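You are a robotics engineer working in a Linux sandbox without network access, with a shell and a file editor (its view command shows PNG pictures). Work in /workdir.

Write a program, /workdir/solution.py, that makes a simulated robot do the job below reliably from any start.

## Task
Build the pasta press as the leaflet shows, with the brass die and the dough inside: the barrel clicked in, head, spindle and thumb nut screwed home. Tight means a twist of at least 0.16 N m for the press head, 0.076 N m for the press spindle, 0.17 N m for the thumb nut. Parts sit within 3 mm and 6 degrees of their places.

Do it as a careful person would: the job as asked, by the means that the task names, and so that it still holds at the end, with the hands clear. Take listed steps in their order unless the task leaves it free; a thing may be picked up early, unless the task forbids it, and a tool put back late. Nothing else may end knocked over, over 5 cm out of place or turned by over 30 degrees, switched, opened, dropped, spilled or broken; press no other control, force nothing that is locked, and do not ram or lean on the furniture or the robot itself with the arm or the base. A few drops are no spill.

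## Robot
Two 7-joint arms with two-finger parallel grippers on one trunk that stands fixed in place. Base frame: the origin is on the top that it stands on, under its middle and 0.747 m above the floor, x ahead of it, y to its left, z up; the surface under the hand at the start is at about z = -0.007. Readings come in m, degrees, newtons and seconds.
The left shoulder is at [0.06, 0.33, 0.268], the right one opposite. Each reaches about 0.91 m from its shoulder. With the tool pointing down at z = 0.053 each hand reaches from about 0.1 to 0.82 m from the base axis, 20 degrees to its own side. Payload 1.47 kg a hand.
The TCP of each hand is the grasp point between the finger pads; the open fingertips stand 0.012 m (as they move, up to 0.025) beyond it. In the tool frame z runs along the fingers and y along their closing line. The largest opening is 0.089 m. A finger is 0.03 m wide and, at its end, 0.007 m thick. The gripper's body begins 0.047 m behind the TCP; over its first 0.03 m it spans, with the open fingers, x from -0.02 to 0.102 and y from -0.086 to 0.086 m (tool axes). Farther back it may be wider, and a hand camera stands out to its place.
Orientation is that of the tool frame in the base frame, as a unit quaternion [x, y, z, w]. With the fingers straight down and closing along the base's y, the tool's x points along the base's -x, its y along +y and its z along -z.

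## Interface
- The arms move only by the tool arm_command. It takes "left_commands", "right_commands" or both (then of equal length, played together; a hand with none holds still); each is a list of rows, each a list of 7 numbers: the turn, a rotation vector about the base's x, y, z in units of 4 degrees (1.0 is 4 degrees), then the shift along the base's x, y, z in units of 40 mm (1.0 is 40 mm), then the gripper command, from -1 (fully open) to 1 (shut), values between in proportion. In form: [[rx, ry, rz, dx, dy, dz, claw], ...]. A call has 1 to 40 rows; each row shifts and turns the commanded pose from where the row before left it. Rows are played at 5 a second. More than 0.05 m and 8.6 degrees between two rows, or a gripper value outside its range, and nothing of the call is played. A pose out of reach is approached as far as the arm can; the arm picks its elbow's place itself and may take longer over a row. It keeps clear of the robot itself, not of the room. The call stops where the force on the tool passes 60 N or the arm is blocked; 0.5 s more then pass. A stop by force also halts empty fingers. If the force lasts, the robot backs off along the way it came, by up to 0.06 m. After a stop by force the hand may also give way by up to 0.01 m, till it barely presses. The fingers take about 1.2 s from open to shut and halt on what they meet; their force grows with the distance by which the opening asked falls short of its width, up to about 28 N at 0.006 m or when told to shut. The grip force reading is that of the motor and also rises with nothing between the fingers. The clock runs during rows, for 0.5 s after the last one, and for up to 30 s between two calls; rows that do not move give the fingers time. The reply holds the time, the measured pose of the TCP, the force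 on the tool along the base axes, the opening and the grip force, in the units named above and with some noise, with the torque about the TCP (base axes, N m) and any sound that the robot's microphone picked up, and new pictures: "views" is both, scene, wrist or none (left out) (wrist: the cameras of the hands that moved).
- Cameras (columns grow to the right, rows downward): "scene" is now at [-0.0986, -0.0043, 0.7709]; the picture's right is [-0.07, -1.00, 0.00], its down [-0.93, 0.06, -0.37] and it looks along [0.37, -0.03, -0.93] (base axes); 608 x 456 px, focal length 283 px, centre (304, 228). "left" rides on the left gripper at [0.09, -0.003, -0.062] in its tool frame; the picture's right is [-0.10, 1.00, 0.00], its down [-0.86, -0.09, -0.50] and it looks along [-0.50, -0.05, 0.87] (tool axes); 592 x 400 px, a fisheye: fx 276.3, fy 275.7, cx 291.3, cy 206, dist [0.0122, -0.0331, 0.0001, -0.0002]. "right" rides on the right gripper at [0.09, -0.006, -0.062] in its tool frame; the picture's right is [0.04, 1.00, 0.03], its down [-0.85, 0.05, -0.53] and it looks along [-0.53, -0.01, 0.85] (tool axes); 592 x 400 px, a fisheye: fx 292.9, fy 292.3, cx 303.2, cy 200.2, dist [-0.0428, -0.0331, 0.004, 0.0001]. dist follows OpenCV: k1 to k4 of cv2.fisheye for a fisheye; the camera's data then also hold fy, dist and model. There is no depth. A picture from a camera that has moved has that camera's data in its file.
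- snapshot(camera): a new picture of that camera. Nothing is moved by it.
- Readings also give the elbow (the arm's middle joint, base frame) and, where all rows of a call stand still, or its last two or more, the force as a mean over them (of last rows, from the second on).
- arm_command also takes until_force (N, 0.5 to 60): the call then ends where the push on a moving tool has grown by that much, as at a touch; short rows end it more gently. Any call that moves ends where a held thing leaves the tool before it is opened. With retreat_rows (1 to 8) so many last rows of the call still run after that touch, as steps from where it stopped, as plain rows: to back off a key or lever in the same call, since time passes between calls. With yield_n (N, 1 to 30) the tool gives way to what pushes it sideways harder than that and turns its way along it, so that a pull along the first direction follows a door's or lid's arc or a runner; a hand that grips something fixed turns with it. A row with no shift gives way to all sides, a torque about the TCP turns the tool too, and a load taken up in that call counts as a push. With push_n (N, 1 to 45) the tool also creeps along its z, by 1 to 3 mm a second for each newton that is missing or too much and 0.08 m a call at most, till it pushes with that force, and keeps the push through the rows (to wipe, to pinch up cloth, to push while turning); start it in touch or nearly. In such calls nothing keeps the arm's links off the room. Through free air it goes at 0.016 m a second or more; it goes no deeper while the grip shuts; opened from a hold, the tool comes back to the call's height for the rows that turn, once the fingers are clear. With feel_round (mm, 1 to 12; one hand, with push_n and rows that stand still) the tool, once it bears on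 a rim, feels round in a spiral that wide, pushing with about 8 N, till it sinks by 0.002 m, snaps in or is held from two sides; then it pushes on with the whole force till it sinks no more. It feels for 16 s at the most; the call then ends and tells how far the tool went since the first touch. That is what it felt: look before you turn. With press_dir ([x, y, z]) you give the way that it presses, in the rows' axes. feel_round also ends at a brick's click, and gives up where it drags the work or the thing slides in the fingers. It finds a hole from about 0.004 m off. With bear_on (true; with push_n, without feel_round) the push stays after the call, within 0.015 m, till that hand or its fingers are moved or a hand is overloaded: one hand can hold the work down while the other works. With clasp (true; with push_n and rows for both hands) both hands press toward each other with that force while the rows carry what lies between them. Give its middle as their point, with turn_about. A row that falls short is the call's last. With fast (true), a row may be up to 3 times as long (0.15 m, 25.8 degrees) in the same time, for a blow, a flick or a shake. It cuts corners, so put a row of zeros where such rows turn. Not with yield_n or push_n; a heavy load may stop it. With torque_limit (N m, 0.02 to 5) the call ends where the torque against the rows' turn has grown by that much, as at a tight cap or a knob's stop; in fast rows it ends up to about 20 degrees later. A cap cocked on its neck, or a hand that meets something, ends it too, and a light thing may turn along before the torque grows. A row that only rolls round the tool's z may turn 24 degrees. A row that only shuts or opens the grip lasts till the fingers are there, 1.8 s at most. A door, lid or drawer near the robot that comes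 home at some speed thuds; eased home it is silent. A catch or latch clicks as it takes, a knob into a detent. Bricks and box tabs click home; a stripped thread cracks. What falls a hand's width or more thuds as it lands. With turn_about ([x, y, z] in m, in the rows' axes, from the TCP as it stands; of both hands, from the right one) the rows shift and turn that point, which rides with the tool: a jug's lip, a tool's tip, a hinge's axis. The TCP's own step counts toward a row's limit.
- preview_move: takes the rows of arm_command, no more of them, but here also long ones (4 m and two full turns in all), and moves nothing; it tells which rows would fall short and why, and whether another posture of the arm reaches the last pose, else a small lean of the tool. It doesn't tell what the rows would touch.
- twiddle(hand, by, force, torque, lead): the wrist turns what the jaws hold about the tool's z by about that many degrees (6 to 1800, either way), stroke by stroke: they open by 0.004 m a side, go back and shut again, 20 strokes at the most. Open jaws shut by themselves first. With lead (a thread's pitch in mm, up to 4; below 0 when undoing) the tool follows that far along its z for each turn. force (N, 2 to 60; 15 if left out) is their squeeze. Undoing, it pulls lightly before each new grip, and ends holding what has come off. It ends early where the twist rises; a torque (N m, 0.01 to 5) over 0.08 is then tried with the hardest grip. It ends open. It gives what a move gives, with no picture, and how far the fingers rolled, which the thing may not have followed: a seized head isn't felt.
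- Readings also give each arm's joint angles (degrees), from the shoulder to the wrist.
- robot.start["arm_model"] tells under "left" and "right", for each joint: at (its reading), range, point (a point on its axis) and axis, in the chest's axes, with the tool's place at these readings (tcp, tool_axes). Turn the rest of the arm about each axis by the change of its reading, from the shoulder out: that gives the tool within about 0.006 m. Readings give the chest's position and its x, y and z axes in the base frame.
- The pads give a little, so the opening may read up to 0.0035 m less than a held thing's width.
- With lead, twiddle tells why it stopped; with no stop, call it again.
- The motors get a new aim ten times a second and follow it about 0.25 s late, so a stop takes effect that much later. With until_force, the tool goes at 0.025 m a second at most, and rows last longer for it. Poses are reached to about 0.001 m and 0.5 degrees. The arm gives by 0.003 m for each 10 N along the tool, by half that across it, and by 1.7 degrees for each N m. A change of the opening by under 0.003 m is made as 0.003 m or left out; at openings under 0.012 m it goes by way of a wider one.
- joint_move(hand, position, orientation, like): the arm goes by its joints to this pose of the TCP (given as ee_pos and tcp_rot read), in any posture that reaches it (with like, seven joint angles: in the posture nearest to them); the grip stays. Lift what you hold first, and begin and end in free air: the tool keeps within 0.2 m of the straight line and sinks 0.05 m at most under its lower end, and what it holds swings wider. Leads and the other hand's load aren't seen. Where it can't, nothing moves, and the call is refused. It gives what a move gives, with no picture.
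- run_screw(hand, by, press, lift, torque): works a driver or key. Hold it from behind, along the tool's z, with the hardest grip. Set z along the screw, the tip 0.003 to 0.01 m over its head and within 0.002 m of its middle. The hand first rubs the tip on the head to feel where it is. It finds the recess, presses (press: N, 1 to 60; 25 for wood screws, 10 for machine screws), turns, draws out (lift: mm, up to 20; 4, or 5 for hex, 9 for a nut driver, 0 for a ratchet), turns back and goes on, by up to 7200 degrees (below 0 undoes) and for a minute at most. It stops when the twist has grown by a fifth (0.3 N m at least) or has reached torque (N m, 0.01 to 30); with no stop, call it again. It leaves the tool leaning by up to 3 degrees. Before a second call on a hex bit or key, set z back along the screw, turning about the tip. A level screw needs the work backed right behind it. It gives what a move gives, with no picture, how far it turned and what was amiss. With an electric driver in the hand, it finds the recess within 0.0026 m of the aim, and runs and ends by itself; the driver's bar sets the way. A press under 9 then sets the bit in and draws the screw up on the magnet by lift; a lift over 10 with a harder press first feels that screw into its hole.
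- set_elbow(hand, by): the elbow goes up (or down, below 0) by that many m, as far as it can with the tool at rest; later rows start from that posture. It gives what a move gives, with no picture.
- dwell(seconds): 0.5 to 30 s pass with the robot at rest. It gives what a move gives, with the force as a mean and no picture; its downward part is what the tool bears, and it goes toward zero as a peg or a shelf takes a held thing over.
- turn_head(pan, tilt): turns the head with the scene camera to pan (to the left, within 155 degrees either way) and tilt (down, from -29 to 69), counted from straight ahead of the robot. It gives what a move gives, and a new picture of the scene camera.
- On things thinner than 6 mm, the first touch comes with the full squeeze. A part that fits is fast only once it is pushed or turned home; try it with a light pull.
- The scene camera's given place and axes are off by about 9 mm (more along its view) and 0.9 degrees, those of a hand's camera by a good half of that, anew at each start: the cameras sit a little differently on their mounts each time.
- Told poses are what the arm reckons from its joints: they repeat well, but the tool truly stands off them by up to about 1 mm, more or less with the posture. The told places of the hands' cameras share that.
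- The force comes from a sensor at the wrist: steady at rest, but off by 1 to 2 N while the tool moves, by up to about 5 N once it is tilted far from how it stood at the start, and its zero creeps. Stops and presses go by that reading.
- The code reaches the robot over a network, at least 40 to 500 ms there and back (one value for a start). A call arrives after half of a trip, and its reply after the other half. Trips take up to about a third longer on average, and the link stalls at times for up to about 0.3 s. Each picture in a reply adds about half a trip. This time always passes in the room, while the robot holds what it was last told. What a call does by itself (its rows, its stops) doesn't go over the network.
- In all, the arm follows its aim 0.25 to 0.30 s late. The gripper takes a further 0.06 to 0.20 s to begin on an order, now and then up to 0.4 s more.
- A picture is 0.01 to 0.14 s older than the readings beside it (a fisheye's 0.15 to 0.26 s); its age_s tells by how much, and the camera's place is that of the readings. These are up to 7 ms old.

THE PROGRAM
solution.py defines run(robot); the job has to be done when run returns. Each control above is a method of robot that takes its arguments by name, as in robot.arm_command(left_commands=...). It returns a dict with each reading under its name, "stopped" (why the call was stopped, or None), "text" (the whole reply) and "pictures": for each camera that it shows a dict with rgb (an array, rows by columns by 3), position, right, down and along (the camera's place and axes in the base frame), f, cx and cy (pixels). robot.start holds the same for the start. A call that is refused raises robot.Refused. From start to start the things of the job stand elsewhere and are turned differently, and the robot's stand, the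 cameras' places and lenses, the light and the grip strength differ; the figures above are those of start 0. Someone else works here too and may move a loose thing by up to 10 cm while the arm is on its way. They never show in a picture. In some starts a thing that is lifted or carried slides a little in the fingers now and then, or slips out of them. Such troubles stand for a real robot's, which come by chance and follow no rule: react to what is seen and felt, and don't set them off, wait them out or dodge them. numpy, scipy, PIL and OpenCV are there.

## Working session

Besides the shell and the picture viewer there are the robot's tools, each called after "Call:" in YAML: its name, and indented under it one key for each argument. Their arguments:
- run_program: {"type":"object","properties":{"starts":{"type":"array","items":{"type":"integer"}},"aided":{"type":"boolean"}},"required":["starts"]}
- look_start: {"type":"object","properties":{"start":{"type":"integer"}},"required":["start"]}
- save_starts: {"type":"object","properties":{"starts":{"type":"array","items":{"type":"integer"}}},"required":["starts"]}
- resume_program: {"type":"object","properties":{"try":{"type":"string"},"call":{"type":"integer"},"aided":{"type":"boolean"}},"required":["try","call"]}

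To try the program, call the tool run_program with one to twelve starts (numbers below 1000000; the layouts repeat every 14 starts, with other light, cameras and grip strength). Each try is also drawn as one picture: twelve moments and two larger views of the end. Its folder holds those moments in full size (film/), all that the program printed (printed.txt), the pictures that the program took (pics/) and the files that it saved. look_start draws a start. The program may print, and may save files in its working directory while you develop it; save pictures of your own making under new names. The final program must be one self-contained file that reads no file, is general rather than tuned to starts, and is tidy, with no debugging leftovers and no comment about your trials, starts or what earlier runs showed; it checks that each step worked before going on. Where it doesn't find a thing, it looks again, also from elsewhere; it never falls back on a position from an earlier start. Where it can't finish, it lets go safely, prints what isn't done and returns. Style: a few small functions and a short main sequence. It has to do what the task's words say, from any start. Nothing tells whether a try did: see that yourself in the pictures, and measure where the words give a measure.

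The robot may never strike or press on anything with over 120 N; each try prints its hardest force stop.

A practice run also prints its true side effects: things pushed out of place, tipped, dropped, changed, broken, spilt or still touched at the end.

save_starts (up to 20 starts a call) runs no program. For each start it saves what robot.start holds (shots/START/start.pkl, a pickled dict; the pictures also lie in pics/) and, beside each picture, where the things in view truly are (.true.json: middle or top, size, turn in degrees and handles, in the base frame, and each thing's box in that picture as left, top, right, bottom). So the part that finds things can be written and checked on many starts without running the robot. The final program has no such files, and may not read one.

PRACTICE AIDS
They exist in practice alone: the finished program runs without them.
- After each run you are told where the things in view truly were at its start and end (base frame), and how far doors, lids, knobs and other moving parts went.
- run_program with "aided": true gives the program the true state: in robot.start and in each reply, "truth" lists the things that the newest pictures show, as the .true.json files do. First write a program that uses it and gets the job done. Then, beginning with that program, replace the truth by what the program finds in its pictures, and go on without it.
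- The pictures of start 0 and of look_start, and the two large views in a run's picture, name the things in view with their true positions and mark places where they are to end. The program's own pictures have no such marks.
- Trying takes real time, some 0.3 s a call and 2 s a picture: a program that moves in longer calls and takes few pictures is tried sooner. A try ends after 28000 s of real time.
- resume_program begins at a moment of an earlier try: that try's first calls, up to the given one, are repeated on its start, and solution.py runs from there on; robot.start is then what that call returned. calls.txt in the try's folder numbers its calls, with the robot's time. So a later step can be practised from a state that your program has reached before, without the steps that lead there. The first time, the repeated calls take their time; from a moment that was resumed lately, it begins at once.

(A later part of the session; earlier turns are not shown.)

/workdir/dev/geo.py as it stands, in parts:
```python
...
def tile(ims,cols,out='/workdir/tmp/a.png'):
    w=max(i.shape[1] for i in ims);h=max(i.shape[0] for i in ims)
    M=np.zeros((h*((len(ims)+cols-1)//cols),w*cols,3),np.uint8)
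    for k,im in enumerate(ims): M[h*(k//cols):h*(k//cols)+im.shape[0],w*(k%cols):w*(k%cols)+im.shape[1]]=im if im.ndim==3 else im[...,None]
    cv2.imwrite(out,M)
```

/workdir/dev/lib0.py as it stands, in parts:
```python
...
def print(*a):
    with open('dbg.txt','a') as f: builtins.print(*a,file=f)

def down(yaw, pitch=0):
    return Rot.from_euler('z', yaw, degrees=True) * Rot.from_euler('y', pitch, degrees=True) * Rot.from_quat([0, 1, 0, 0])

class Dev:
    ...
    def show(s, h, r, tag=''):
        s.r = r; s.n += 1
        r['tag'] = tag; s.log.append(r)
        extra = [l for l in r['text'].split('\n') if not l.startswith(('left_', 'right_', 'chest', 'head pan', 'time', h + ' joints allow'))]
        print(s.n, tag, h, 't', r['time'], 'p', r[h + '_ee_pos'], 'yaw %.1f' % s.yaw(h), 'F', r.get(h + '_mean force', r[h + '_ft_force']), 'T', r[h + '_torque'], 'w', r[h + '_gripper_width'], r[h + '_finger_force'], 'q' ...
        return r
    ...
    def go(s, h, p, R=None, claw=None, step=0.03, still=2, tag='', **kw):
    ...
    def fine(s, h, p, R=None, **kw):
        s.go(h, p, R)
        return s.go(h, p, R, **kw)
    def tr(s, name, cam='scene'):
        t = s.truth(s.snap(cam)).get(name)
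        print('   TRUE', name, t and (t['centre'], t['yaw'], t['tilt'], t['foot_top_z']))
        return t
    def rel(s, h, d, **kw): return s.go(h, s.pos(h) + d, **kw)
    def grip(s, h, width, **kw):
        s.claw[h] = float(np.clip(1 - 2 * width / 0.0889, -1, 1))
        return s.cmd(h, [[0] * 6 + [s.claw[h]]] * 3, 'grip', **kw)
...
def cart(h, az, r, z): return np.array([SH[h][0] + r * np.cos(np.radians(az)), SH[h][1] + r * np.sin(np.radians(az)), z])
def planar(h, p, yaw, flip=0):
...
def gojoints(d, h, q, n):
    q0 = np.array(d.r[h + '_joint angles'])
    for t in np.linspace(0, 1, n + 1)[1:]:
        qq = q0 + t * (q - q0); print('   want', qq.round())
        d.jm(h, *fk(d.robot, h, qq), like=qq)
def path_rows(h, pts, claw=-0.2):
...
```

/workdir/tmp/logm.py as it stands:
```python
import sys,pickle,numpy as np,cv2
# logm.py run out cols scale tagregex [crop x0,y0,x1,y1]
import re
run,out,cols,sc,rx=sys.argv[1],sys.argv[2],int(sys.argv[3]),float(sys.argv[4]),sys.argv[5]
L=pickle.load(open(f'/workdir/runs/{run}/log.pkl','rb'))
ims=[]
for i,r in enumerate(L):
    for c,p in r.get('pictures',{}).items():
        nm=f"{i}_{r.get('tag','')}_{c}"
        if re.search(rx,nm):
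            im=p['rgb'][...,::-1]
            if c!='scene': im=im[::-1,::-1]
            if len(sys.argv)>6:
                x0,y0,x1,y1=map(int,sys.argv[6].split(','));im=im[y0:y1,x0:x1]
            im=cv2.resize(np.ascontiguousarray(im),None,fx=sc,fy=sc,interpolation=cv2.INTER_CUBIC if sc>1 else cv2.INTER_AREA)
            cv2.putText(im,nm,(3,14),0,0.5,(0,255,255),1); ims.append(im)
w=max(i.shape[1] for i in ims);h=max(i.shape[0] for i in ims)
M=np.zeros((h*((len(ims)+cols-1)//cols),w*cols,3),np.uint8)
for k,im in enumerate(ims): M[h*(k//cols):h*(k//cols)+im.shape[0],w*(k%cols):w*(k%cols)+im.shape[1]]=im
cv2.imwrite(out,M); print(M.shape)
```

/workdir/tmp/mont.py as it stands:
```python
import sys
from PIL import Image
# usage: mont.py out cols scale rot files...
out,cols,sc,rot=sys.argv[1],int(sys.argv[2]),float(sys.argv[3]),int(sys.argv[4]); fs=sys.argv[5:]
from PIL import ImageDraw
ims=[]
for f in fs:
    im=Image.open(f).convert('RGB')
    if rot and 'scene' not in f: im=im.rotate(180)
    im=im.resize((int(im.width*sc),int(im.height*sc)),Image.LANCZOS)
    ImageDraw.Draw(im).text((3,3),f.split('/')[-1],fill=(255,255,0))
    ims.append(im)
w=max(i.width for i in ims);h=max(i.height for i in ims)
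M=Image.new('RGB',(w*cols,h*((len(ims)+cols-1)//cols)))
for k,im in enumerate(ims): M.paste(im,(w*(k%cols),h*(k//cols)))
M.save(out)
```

```bash
cd /workdir; R=$(ls runs | tail -1); echo $R; sed -e 's/F \[.*\] w /w /' -e 's/ (1 is at the shoulder)//g' -e 's/the arm would meet//g' -e 's/every row is in reach/OK/' runs/$R/dbg.txt | cut -c1-210
```

```text
008_start2
   want [-22. -31. -13. 131.  -8.  79. -77.]
1 jm left t 2.5 p [0.3098, 0.5424, 0.3136] yaw 135.3 w 0.0888 0.2 q -21 -31 -14 130 -8 79 -76 
   want [-90. -25.   0. 129.   0.  76.   0.]
2 jm left t 5.0 p [0.0598, 0.6798, 0.3003] yaw -89.8 w 0.0888 0.0 q -87 -25 -2 129 -1 76 1 
   want [-26. -19.  -0. 122.   0.  77. -71.]
3 jm right t 7.4 p [0.4054, -0.4962, 0.3119] yaw -135.0 w 0.0888 0.0 q -24 -18 0 121 0 76 -70 
   want [-90. -25.   0. 129.   0.  76.   0.]
4 jm right t 9.8 p [0.0596, -0.6796, 0.2999] yaw 90.2 w 0.0888 0.1 q -87 -25 -2 129 -1 76 0 
   want [-38. -23.  -2. 128.  -1.  76.   1.]
5 jm right t 12.3 p [0.3366, -0.5608, 0.3] yaw 140.0 w 0.0888 0.1 q -37 -22 -2 127 -1 75 1 
   want [ 11. -21.  -1. 126.  -0.  75.   0.]
6 jm right t 15.1 p [0.425, -0.2663, 0.3001] yaw -170.1 w 0.0888 0.1 q 10 -21 0 125 0 75 0 
   want [ 60. -19.   0. 124.   0.  75.   0.]
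7 jm right t 17.2 p [0.2495, 0.0, 0.2999] yaw -120.0 w 0.0888 0.0 q 57 -18 2 124 0 75 0 
right 0.023 0.209 yaw 139 right hand would fall short: row 2, 3, 4 (row 2:  the other arm; short by 0.126 m and 37.0 degrees; no clear posture reaches the last pose from here; it does with the tool turned by [1
right 0.023 0.209 yaw -176 right hand would fall short: row 2, 3, 4 (row 2:  the other arm; short by 0.125 m and 20.0 degrees; no clear posture reaches the last pose from here; it does with the tool turned by [
right 0.023 0.209 yaw -86 right hand would fall short: row 2, 3, 4 (row 2:  the other arm; short by 0.165 m and 16.0 degrees; no clear posture reaches the last pose from here; it does with the tool turned by [3
right 0.023 0.209 yaw 4 right hand would fall short: row 2, 3, 4, 5 (row 2:  the other arm; short by 0.068 m and 26.0 degrees; no clear posture reaches the last pose from here; it does with the tool turned by [
right 0.023 0.209 yaw 49 right hand would fall short: row 2, 3, 4, 5 (row 2:  the other arm; short by 0.01 m and 5.0 degrees; another posture of the arm reaches the last pose)
right 0.023 0.209 yaw 79 right hand would fall short: row 3, 4, 5, 6 (row 3:  the other arm; short by 0.04 m and 24.0 degrees; another posture of the arm reaches the last pose)
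right 0.032 0.186 yaw 138 right hand would fall short: row 2, 3, 4 (row 2:  the other arm; short by 0.093 m and 29.0 degrees; another posture of the arm reaches the last pose)
right 0.032 0.186 yaw -177 right hand would fall short: row 2, 3, 4 (row 2:  the other arm; short by 0.094 m and 16.0 degrees; no clear posture reaches the last pose from here; it does with the tool turned by [
right 0.032 0.186 yaw -87 right hand would fall short: row 2, 3, 4 (row 2:  the other arm; short by 0.141 m and 14.0 degrees; no clear posture reaches the last pose from here; it does with the tool turned by [2
right 0.032 0.186 yaw 3 right hand would fall short: row 3, 4, 5 (row 3:  the other arm; short by 0.099 m and 37.0 degrees; no clear posture reaches the last pose from here; it does with the tool turned by [10.
right 0.032 0.186 yaw 48 right hand would fall short: row 3, 4, 5 (row 3:  the other arm; short by 0.099 m and 51.0 degrees; another posture of the arm reaches the last pose)
right 0.032 0.186 yaw 78 right hand would fall short: row 3, 4, 5, 6 (row 3:  the other arm; short by 0.016 m and 10.0 degrees; another posture of the arm reaches the last pose)
right 0.084 0.201 yaw 132 right hand would fall short: row 2, 3, 4 (row 2:  the other arm; short by 0.078 m and 28.0 degrees; another posture of the arm reaches the last pose)
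right 0.084 0.201 yaw 177 right hand would fall short: row 2, 3, 4 (row 2:  the other arm; short by 0.079 m and 17.0 degrees; no clear posture reaches the last pose from here; it does with the tool turned by [1
right 0.084 0.201 yaw -93 right hand would fall short: row 2, 3, 4 (row 2:  the other arm; short by 0.103 m and 9.0 degrees; no clear posture reaches the last pose from here; it does with the tool turned by [22
right 0.084 0.201 yaw -3 right hand would fall short: row 2, 3, 4 (row 2:  the robot's body; short by 0.079 m and 31.0 degrees; no clear posture reaches the last pose from here; it does with the tool turned by 
right 0.084 0.201 yaw 42 right hand would fall short: row 3, 4, 5 (row 3:  the other arm; short by 0.079 m and 43.0 degrees; no clear posture reaches the last pose from here; it does with the tool turned by [11
right 0.084 0.201 yaw 72 right hand would fall short: row 3, 4, 5, 6 (row 3:  the other arm; short by 0.004 m and 3.0 degrees; another posture of the arm reaches the last pose)
right 0.112 0.221 yaw 130 right hand would fall short: row 2, 3, 4 (row 2:  the other arm; short by 0.078 m and 29.0 degrees; no clear posture reaches the last pose from here; it does with the tool turned by [1
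right 0.112 0.221 yaw 175 right hand would fall short: row 2, 3, 4 (row 2:  the other arm; short by 0.077 m and 17.0 degrees; no clear posture reaches the last pose from here)
right 0.112 0.221 yaw -95 right hand would fall short: row 2, 3, 4 (row 2:  the other arm; short by 0.092 m and 8.0 degrees; no clear posture reaches the last pose from here; it does with the tool turned by [3.
right 0.112 0.221 yaw -5 right hand would fall short: row 2, 3, 4 (row 2:  the other arm; short by 0.139 m and 54.0 degrees; no clear posture reaches the last pose from here)
right 0.112 0.221 yaw 40 right hand would fall short: row 3, 4, 5 (row 3:  the other arm; short by 0.078 m and 41.0 degrees; no clear posture reaches the last pose from here)
right 0.112 0.221 yaw 70 right hand would fall short: row 4, 5, 6 (row 4:  the other arm; short by 0.077 m and 48.0 degrees; no clear posture reaches the last pose from here; it does with the tool turned by [5.
right 0.1 0.208 yaw 131 right hand would fall short: row 2, 3, 4 (row 2:  the other arm; short by 0.074 m and 27.0 degrees; another posture of the arm reaches the last pose)
right 0.1 0.208 yaw 176 right hand would fall short: row 2, 3, 4 (row 2:  the other arm; short by 0.074 m and 16.0 degrees; no clear posture reaches the last pose from here; it does with the tool turned by [30.
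right 0.1 0.208 yaw -94 right hand would fall short: row 2, 3, 4 (row 2:  the other arm; short by 0.093 m and 8.0 degrees; no clear posture reaches the last pose from here; it does with the tool turned by [23.0
right 0.1 0.208 yaw -4 right hand would fall short: row 2, 3, 4 (row 2:  the other arm; short by 0.133 m and 53.0 degrees; no clear posture reaches the last pose from here; it does with the tool turned by [23.0
right 0.1 0.208 yaw 41 right hand would fall short: row 3, 4, 5 (row 3:  the other arm; short by 0.075 m and 40.0 degrees; no clear posture reaches the last pose from here; it does with the tool turned by [11.0
right 0.1 0.208 yaw 71 right hand would fall short: row 4, 5, 6 (row 4:  the other arm; short by 0.075 m and 48.0 degrees; another posture of the arm reaches the last pose)
   want [  9. -21.   1. 126.   0.  75.  -0.]
8 jm right t 28.8 p [0.4252, -0.2641, 0.3005] yaw -169.9 w 0.0888 0.1 q 8 -21 1 125 0 75 0 
   want [-41. -23.   1. 128.   0.  76.  -0.]
9 jm right t 30.9 p [0.3355, -0.5608, 0.3009] yaw 139.9 w 0.0888 0.0 q -39 -23 0 127 0 75 0 
   want [-90. -25.   0. 129.   0.  76.   0.]
10 jm right t 33.7 p [0.0607, -0.6801, 0.2997] yaw 90.1 w 0.0888 0.1 q -87 -25 -2 129 -1 76 1 
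   want [-38. -23.  -2. 128.  -1.  76.   1.]
11 jm left t 36.5 p [0.3357, 0.5612, 0.3014] yaw -140.1 w 0.0888 0.0 q -37 -23 -2 127 -1 75 1 
   want [ 11. -21.  -1. 126.  -0.  75.   0.]
12 jm left t 39.3 p [0.4248, 0.2652, 0.301] yaw 169.9 w 0.0888 0.0 q 10 -21 0 126 0 75 0 
   want [ 60. -19.   0. 124.   0.  75.   0.]
13 jm left t 41.3 p [0.2492, 0.0001, 0.2997] yaw 119.8 w 0.0888 0.1 q 59 -19 0 124 0 74 0 
left 0.13 -0.268 yaw -38 left hand would fall short: row 2, 3, 4, 5 (row 2:  the other arm; short by 0.056 m and 29.0 degrees; no clear posture reaches the last pose from here)
left 0.13 -0.268 yaw 7 left hand would fall short: row 1, 2, 3, 4 (row 1:  the other arm; short by 0.005 m and 2.0 degrees; no clear posture reaches the last pose from here)
left 0.13 -0.268 yaw 97 left hand would fall short: row 2, 3, 4 (row 2:  the other arm; short by 0.109 m and 8.0 degrees; no clear posture reaches the last pose from here)
left 0.13 -0.268 yaw -173 left hand would fall short: row 2, 3, 4 (row 2:  the other arm; short by 0.117 m and 24.0 degrees; no clear posture reaches the last pose from here)
left 0.13 -0.268 yaw -128 left hand would fall short: row 2, 3, 4 (row 2:  the other arm; short by 0.108 m and 37.0 degrees; no clear posture reaches the last pose from here; it does with the tool turned by [-3
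left 0.13 -0.268 yaw -98 left hand would fall short: row 2, 3, 4, 5 (row 2:  the other arm; short by 0.007 m and 3.0 degrees; no clear posture reaches the last pose from here)
left 0.188 -0.299 yaw -33 left hand would fall short: row 2, 3, 4, 5 (row 2:  the other arm; short by 0.052 m and 24.0 degrees; no clear posture reaches the last pose from here; it does with the tool turned by 
left 0.188 -0.299 yaw 12 left hand would fall short: row 2, 3, 4 (row 2:  the other arm; short by 0.155 m and 50.0 degrees; no clear posture reaches the last pose from here; it does with the tool turned by [-25
left 0.188 -0.299 yaw 102 left hand would fall short: row 1, 2, 3 (row 1:  the other arm; short by 0.106 m and 6.0 degrees; no clear posture reaches the last pose from here)
left 0.188 -0.299 yaw -168 left hand would fall short: row 2, 3, 4 (row 2:  the other arm; short by 0.098 m and 21.0 degrees; no clear posture reaches the last pose from here; it does with the tool turned by [-
left 0.188 -0.299 yaw -123 left hand would fall short: row 2, 3, 4 (row 2:  the other arm; short by 0.105 m and 36.0 degrees; no clear posture reaches the last pose from here; it does with the tool turned by [-
left 0.188 -0.299 yaw -93 left hand would fall short: row 3, 4, 5 (row 3:  the other arm; short by 0.1 m and 44.0 degrees; no clear posture reaches the last pose from here)
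left 0.053 -0.162 yaw -46 left hand would fall short: row 3 (row 3:  the other arm; short by 0.047 m and 27.0 degrees; another posture of the arm reaches the last pose)
left 0.053 -0.162 yaw -1 left hand would fall short: row 3 (row 3:  the other arm; short by 0.047 m and 19.0 degrees; another posture of the arm reaches the last pose)
left 0.053 -0.162 yaw 89 left hand would fall short: row 2, 3, 4 (row 2:  the other arm; short by 0.1 m and 10.0 degrees; no clear posture reaches the last pose from here; it does with the tool turned by [-11.0
left 0.053 -0.162 yaw 179 left hand would fall short: row 2 (row 2:  the other arm; short by 0.042 m and 8.0 degrees; another posture of the arm reaches the last pose)
left 0.053 -0.162 yaw -136 left hand would fall short: row 2 (row 2:  the other arm; short by 0.041 m and 14.0 degrees; another posture of the arm reaches the last pose)
left 0.053 -0.162 yaw -106 left hand would fall short: row 3 (row 3:  the other arm; short by 0.048 m and 22.0 degrees; another posture of the arm reaches the last pose)
left 0.003 -0.079 yaw -53 left hand would fall short: row 3, 4, 5 (row 3:  the robot's body; short by 0.048 m and 29.0 degrees; no clear posture reaches the last pose from here)
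left 0.003 -0.079 yaw -8 left hand would fall short: row 4, 5 (row 4:  the robot's body; short by 0.02 m and 0.0 degrees; no clear posture reaches the last pose from here)
left 0.003 -0.079 yaw 82 OK
left 0.003 -0.079 yaw 172 left hand would fall short: row 3, 4 (row 3:  the robot's body; short by 0.02 m and 0.0 degrees; no clear posture reaches the last pose from here)
left 0.003 -0.079 yaw -143 left hand would fall short: row 2, 3, 4 (row 2:  the robot's body; short by 0.021 m and 7.0 degrees; no clear posture reaches the last pose from here)
left 0.003 -0.079 yaw -113 left hand would fall short: row 5 (row 5:  the robot's body; short by 0.033 m and 0.0 degrees; no clear posture reaches the last pose from here; it does with the tool turned by [6.0, 
left 0.038 -0.166 yaw -48 left hand would fall short: row 3 (row 3:  the other arm; short by 0.063 m and 34.0 degrees; another posture of the arm reaches the last pose)
left 0.038 -0.166 yaw -3 left hand would fall short: row 3 (row 3:  the other arm; short by 0.063 m and 25.0 degrees; another posture of the arm reaches the last pose)
left 0.038 -0.166 yaw 87 left hand would fall short: row 2, 3, 4 (row 2:  the other arm; short by 0.117 m and 12.0 degrees; no clear posture reaches the last pose from here; it does with the tool turned by [-11
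left 0.038 -0.166 yaw 177 left hand would fall short: row 2 (row 2:  the other arm; short by 0.051 m and 9.0 degrees; another posture of the arm reaches the last pose)
left 0.038 -0.166 yaw -138 left hand would fall short: row 2 (row 2:  the other arm; short by 0.051 m and 18.0 degrees; another posture of the arm reaches the last pose)
left 0.038 -0.166 yaw -108 left hand would fall short: row 3 (row 3:  the other arm; short by 0.062 m and 27.0 degrees; another posture of the arm reaches the last pose)
left 0.092 -0.071 yaw -40 left hand would fall short: row 5 (row 5:  the robot's body; short by 0.052 m and 0.0 degrees; no clear posture reaches the last pose from here; it does with the tool turned by [-1.0, 
left 0.092 -0.071 yaw 5 OK
left 0.092 -0.071 yaw 95 OK
left 0.092 -0.071 yaw -175 OK
left 0.092 -0.071 yaw -130 left hand would fall short: row 4 (row 4:  the robot's body; short by 0.013 m and 0.0 degrees; no clear posture reaches the last pose from here; it does with the tool turned by [10.0,
left 0.092 -0.071 yaw -100 OK
left 0.101 0.028 yaw -37 OK
left 0.101 0.028 yaw 8 left hand would fall short: row 3, 4 (row 3:  the robot's body; short by 0.006 m and 0.0 degrees; no clear posture reaches the last pose from here; it does with the tool turned by [-12.0,
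left 0.101 0.028 yaw 98 left hand would fall short: row 4 (row 4:  the robot's body; short by 0.039 m and 0.0 degrees; no clear posture reaches the last pose from here)
left 0.101 0.028 yaw -172 OK
left 0.101 0.028 yaw -127 OK
left 0.101 0.028 yaw -97 left hand would fall short: row 5 (row 5:  the robot's body; short by 0.039 m and 0.0 degrees; no clear posture reaches the last pose from here)
   want [ 10. -21.   1. 126.   0.  75.  -0.]
14 jm left t 56.5 p [0.4243, 0.2646, 0.2999] yaw 169.9 w 0.0888 0.0 q 9 -21 0 125 0 75 0 
   want [-40. -23.   0. 128.   0.  75.  -0.]
15 jm left t 59.3 p [0.337, 0.5605, 0.2999] yaw -139.9 w 0.0888 0.1 q -38 -23 0 127 0 75 0 
   want [-90. -25.   0. 129.   0.  76.   0.]
16 jm left t 61.4 p [0.0603, 0.6796, 0.3004] yaw -90.2 w 0.0888 0.1 q -87 -25 -2 129 0 76 0 
   want [-88. -25.  -2. 131.  42.  40.   1.]
17 jm right t 63.3 p [0.1323, -0.8116, 0.3958] yaw 56.9 w 0.0888 0.0 q -84 -24 -4 131 39 39 2 
   want [-88. -24.  -1. 133.  84.   4.   1.]
18 jm right t 65.2 p [0.0064, -0.8472, 0.4471] yaw 6.3 w 0.0888 0.0 q -85 -24 -3 133 83 3 0 
   want [-89. -24.  -1. 135. 127. -32.   0.]
19 jm right t 67.2 p [-0.0921, -0.7255, 0.3394] yaw -44.6 w 0.0888 0.0 q -85 -24 -3 135 124 -32 2 
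   want [-90. -24.   0. 136. 170. -67.   0.]
20 jm right t 69.9 p [0.0151, -0.5315, 0.2533] yaw -86.3 w 0.0888 0.1 q -85 -23 -3 136 168 -67 2 
21  right t 72.0 p [0.0597, -0.5298, 0.2505] yaw -89.8 w 0.0888 0.1 q -74 -24 -10 136 175 -67 7 
flip 0.1 0.02 right hand would fall short: row 2, 3, 4 (row 2:  the robot's body; short by 0.013 m and 13.0 degrees; no clear posture reaches the last pose from here)
flip 0.1 0.3 right hand would fall short: row 2, 3, 4 (row 2:  the robot's body; short by 0.013 m and 13.0 degrees; no clear posture reaches the last pose from here; it does with the tool turned by [26.0, 15.0,
flip 0.1 0.35 right hand would fall short: row 2, 3, 4 (row 2:  the robot's body; short by 0.013 m and 13.0 degrees; another posture of the arm reaches the last pose)
flip 0.12 0.02 right hand would fall short: row 2, 3, 4 (row 2:  the robot's body; short by 0.007 m and 8.0 degrees; no clear posture reaches the last pose from here; it does with the tool turned by [26.0, 15.0
flip 0.12 0.3 right hand would fall short: row 2, 3, 4 (row 2:  the robot's body; short by 0.007 m and 8.0 degrees; another posture of the arm reaches the last pose)
flip 0.12 0.35 right hand would fall short: row 2, 3, 4 (row 2:  the robot's body; short by 0.007 m and 8.0 degrees; another posture of the arm reaches the last pose)
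flip 0.14 0.02 right hand would fall short: row 3, 4 (row 3:  the robot's body; short by 0.023 m and 36.0 degrees; no clear posture reaches the last pose from here; it does with the tool turned by [4.0, 14.0, 0
flip 0.14 0.3 right hand would fall short: row 3, 4 (row 3:  the robot's body; short by 0.023 m and 36.0 degrees; another posture of the arm reaches the last pose)
flip 0.14 0.35 right hand would fall short: row 3, 4 (row 3:  the robot's body; short by 0.023 m and 36.0 degrees; another posture of the arm reaches the last pose)
flip 0.16 0.02 OK
flip 0.16 0.3 OK
flip 0.16 0.35 OK
flip 0.2 0.02 OK
flip 0.2 0.3 OK
flip 0.2 0.35 OK
flip 0.3 0.02 OK
flip 0.3 0.3 OK
flip 0.3 0.35 OK
flip 0.35 0.02 OK
flip 0.35 0.3 OK
flip 0.35 0.35 OK
```

```bash
cd /workdir
cat > dev/e4.py <<'EOF'
S=1.044; Z=-0.0055
def main(d):
    h = 'left'
    d.rel(h, (0, 0, 0.1))
    p0 = cart(h, -60, 0.26, 0.3)
    gojoints(d, h, planar(h, p0, 120), 1)
    q = planar(h, p0, -60, 165)
    q1 = q.copy(); q1[4:6] = 0; gojoints(d, h, q1, 1)
    q1[4] = 165; gojoints(d, h, q1, 1)
    gojoints(d, h, q, 1)
    d.go(h, p0, down(-60))
    for r in (0.095, 0.12, 0.135, 0.15):
        for tilt in (0, -15, -25):
            out = ''
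            for dy in (-180, -160, -140, -120, -90, 90, 120, 140, 160, 180):
                R = down(-60 + dy, tilt); p = cart(h, -60, r, 0.003) - R.apply([0, 0, 0.024])
                t = d.robot.preview_move(**{h + '_commands': path_rows(h, [(p0, -60, 0), (p0, -60 + dy, 0), (p - R.apply([0, 0, 0.07]), -60 + dy, tilt), (p, -60 + dy, tilt)], -0.1)})['text']
                out += ' OK ' if t.startswith('every') else ' ap ' if 'another' in t else ' -- '
            print(r, tilt, out)
    d.go(h, (0.378, 0.098, 0.15), down(-7), still=0)
    for i in range(3): d.show(h, d.robot.dwell(seconds=0.5))
    for v in (0.0002, 0.0002, 0.0002, -0.0002, -0.0002, -0.0002):
        d.rel(h, (v, 0, 0), still=0)
    d.grip(h, 0.055)
    t = d.tr('pasta dough', h)
    d.fine(h, t['centre'][:2] + [Z + 0.018 + 0.024], down(-7), views='wrist', tag='dough')
    for w in (0.04, 0.037, 0.034, 0.031):
        d.grip(h, w)
        if d.r[h + '_finger_force'] > 4: break
    d.rel(h, (0, 0, 0.05), views='wrist', tag='dough')
    print(d.tr('pasta dough', h))
EOF
cat dev/lib0.py dev/e4.py > solution.py
```

```text
(no output)
```

Call:
resume_program:
  try: "007_start8"
  call: 29
  aided: true

```text
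start 8: the program ran to its end; ended at 131 s after 146 calls; force stops 0; side effects: fm crock was pushed out of place; picture: runs/009_start8/film.png
truly, at the start (base frame, m): brass die middle [0.032, 0.186, 0.003], turned -112.0 degrees; pasta dough middle [0.378, 0.098, 0.012], turned -89.0 degrees; press piston middle [0.1, 0.208, 0.005], turned -108.0 degrees; press crank middle [0.06, -0.117, 0.018], turned -70.0 degrees; press barrel middle [0.206, 0.084, 0.039], turned -74.0 degrees; press head middle [0.141, -0.179, 0.009], turned -108.0 degrees; press spindle middle [0.318, -0.166, 0.052], turned -109.0 degrees; thumb nut middle [0.229, -0.271, 0.002], turned -110.0 degrees; pasta press leaflet middle [0.513, 0.024, 0.127], turned -97.0 degrees; spindle block middle [0.318, -0.166, 0.011], turned -109.0 degrees; dowel middle [0.316, 0.392, 0.016], turned 173.0 degrees; dowel middle [0.271, 0.397, 0.016], turned 173.0 degrees; dowel middle [0.226, 0.402, 0.016], turned 173.0 degrees; dowel rest middle [0.247, 0.4, 0.005], turned -97.0 degrees; dowel middle [0.181, 0.407, 0.016], turned 173.0 degrees
truly, at the end (base frame, m): brass die middle [0.032, 0.186, 0.003], turned -112.0 degrees; pasta dough middle [0.392, 0.127, 0.012], turned -17.0 degrees; press piston middle [0.1, 0.208, 0.005], turned -108.0 degrees; press crank middle [0.06, -0.117, 0.018], turned -70.0 degrees; press barrel middle [0.191, -0.042, 0.125], turned -97.0 degrees; press head middle [0.141, -0.179, 0.009], turned -108.0 degrees; press spindle middle [0.318, -0.166, 0.052], turned -109.0 degrees; thumb nut middle [0.229, -0.271, 0.002], turned -110.0 degrees; pasta press leaflet middle [0.513, 0.024, 0.127], turned -97.0 degrees; spindle block middle [0.318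, -0.166, 0.011], turned -109.0 degrees; steel die middle [0.097, 0.1, 0.003], turned -77.0 degrees; dowel middle [0.316, 0.392, 0.016], turned 173.0 degrees; dowel middle [0.271, 0.397, 0.016], turned 173.0 degrees; dowel rest middle [0.247, 0.4, 0.005], turned -97.0 degrees; dowel middle [0.226, 0.402, 0.016], turned 173.0 degrees; food mill leaflet middle [0.404, -0.73, 0.127], turned -97.0 degrees
```

```bash
cd /workdir; R=$(ls runs | tail -1); echo $R; sed -e 's/T \[.*\] w /w /' -e "s/'hardest press[^']*'//" runs/$R/dbg.txt | cut -c1-210 | grep -v want
```

```text
009_start8
1  left t 62.6 p [0.1917, -0.0403, 0.3118] yaw -7.1 F [-0.02, 0.19, 0.67] w 0.07 0.1 q 79 -17 -7 120 -2 76 -114 []
2 jm left t 65.8 p [0.1898, 0.105, 0.2998] yaw 120.2 F [0.1, -0.2, -0.1] w 0.07 0.1 q 58 -44 1 141 0 82 0 []
3 jm left t 68.4 p [0.3568, -0.1845, 0.5529] yaw 119.7 F [0.1, 0.5, -0.3] w 0.07 0.2 q 58 -13 1 118 3 0 -2 []
4 jm left t 72.5 p [0.3536, -0.1393, 0.4094] yaw -105.0 F [0.2, 0.2, 0.1] w 0.07 0.0 q 56 -13 4 119 162 0 3 []
5 jm left t 75.0 p [0.2492, 0.1366, 0.3089] yaw -64.3 F [-0.3, 0.1, -0.1] w 0.07 0.0 q 60 -13 0 119 165 -74 0 []
6  left t 76.8 p [0.1898, 0.1045, 0.2996] yaw -60.0 F [-0.63, -0.18, -0.19] w 0.07 0.0 q 84 -13 -19 118 175 -74 6 []
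0.095 0  --  --  --  --  --  --  --  --  --  -- 
0.095 -15  OK  OK  --  --  --  --  --  OK  OK  ap 
0.095 -25  OK  OK  --  --  --  --  --  OK  ap  ap 
0.12 0  ap  ap  OK  --  --  --  --  OK  --  ap 
0.12 -15  OK  OK  OK  --  --  --  OK  OK  OK  ap 
0.12 -25  OK  OK  OK  OK  --  --  ap  OK  ap  ap 
0.135 0  OK  OK  OK  --  --  --  OK  OK  OK  ap 
0.135 -15  OK  OK  OK  OK  --  --  OK  OK  ap  ap 
0.135 -25  OK  OK  OK  OK  --  --  ap  OK  ap  ap 
0.15 0  OK  OK  OK  OK  --  --  OK  OK  OK  ap 
0.15 -15  OK  OK  OK  OK  --  OK  OK  OK  ap  ap 
0.15 -25  OK  OK  OK  OK  --  OK  OK  OK  ap  ap 
7  left t 107.3 p [0.3778, 0.0979, 0.1497] yaw -7.0 F [-0.9, 0.2, 0.2] w 0.07 0.0 q 165 -36 -108 109 141 -63 65 []
8  left t 108.5 p [0.3777, 0.0979, 0.1501] yaw -6.9 F [-0.57, -0.31, -0.07] w 0.07 0.0 q 165 -36 -108 109 141 -63 65 []
9  left t 109.8 p [0.3778, 0.0979, 0.1501] yaw -6.9 F [-0.56, -0.32, -0.05] w 0.07 0.0 q 165 -36 -108 109 141 -63 65 []
10  left t 111.0 p [0.3778, 0.0979, 0.1501] yaw -6.9 F [-0.55, -0.32, -0.06] w 0.07 0.1 q 165 -36 -108 109 141 -63 65 []
11  left t 112.0 p [0.3786, 0.098, 0.1497] yaw -6.9 F [-0.4, 0.0, 0.0] w 0.07 0.0 q 165 -36 -108 109 141 -63 65 []
12  left t 113.0 p [0.3785, 0.0981, 0.1497] yaw -6.9 F [-0.4, 0.0, 0.0] w 0.07 0.1 q 165 -36 -108 109 141 -63 65 []
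13  left t 113.9 p [0.3785, 0.0981, 0.1497] yaw -6.9 F [-0.4, -0.1, -0.1] w 0.07 0.1 q 165 -36 -108 109 141 -63 65 []
14  left t 114.8 p [0.3785, 0.0981, 0.1497] yaw -6.9 F [-0.3, -0.1, -0.1] w 0.07 0.0 q 165 -36 -108 109 141 -63 65 []
15  left t 115.8 p [0.3786, 0.0981, 0.1497] yaw -6.9 F [-0.4, -0.1, 0.0] w 0.07 0.1 q 165 -36 -108 109 141 -63 65 []
16  left t 116.7 p [0.3785, 0.0981, 0.1497] yaw -6.9 F [-0.3, 0.0, 0.0] w 0.07 0.1 q 165 -36 -108 109 141 -63 65 []
17 grip left t 118.5 p [0.3777, 0.0978, 0.1498] yaw -6.9 F [-0.34, -0.3, 0.2] w 0.0549 0.0 q 165 -36 -108 109 141 -63 65 []
   TRUE pasta dough ([0.378, 0.098, 0.012], -89.0, 0, [-0.006, 0.03])
18  left t 120.8 p [0.3783, 0.0982, 0.0369] yaw -7.0 F [-0.07, -0.12, -0.16] w 0.0549 0.1 q 171 -46 -117 115 126 -53 77 []
19 dough left t 122.1 p [0.3783, 0.0982, 0.0371] yaw -7.0 F [-0.21, 0.06, 0.43] w 0.0549 0.0 q 171 -46 -117 115 126 -53 77 []
20 grip left t 124.0 p [0.3783, 0.0982, 0.0371] yaw -7.0 F [-0.21, 0.04, 0.42] w 0.04 0.1 q 171 -46 -117 115 126 -53 77 []
21 grip left t 125.4 p [0.3783, 0.0982, 0.0371] yaw -7.0 F [-0.21, 0.02, 0.4] w 0.0367 0.0 q 171 -46 -117 115 126 -53 77 []
22 grip left t 126.8 p [0.3783, 0.0982, 0.0371] yaw -7.0 F [-0.26, 0.03, 0.52] w 0.0344 1.1 q 171 -46 -117 115 126 -53 77 []
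23 grip left t 128.6 p [0.3783, 0.0983, 0.0369] yaw -7.0 F [-0.4, 0.0, 1.34] w 0.0392 0.8 q 171 -46 -117 115 126 -53 77 [, 'stopped in row 3 (left hand): the held thing left the tool; the commanded pose is now 
24 dough left t 130.1 p [0.378, 0.0982, 0.0873] yaw -6.9 F [-0.75, 0.04, 0.54] w 0.0375 1.3 q 167 -43 -110 114 131 -59 73 [, 'stopped in row 4 (left hand): the held thing left the tool; the commanded pose is no
   TRUE pasta dough ([0.392, 0.127, 0.012], -17.0, 93, [-0.013, 0.037])
{'name': 'pasta dough', 'centre': [0.392, 0.127, 0.012], 'size': [0.036, 0.036, 0.036], 'yaw': -17.0, 'tilt': 93, 'foot_top_z': [-0.013, 0.037]}
```

```bash
cd /workdir; python3 tmp/logm.py 009_start8 tmp/a.png 2 1 'left'; python3 tmp/mont.py tmp/b.png 2 1 0 $(ls runs/009_start8/film/*.png | tail -3 | head -2); cd dev; python3 -c "
from geo import *
tile([cv2.imread('/workdir/tmp/%s.png'%c) for c in 'ab'],1)"; grep -E "^2[34]" ../runs/009_start8/dbg.txt
```

```text
(800, 1184, 3)
23 grip left t 128.6 p [0.3783, 0.0983, 0.0369] yaw -7.0 F [-0.4, 0.0, 1.34] T [0.05, -0.03, 0.0] w 0.0392 0.8 q 171 -46 -117 115 126 -53 77 ['hardest press of base, trunk or arm so far: 33 N', 'stopped in row 3 (left hand): the held thing left the tool; the commanded pose is now the measured one']
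24 dough left t 130.1 p [0.378, 0.0982, 0.0873] yaw -6.9 F [-0.75, 0.04, 0.54] T [0.02, -0.01, 0.0] w 0.0375 1.3 q 167 -43 -110 114 131 -59 73 ['hardest press of base, trunk or arm so far: 33 N', 'stopped in row 4 (left hand): the held thing left the tool; the commanded pose is now the measured one']
```

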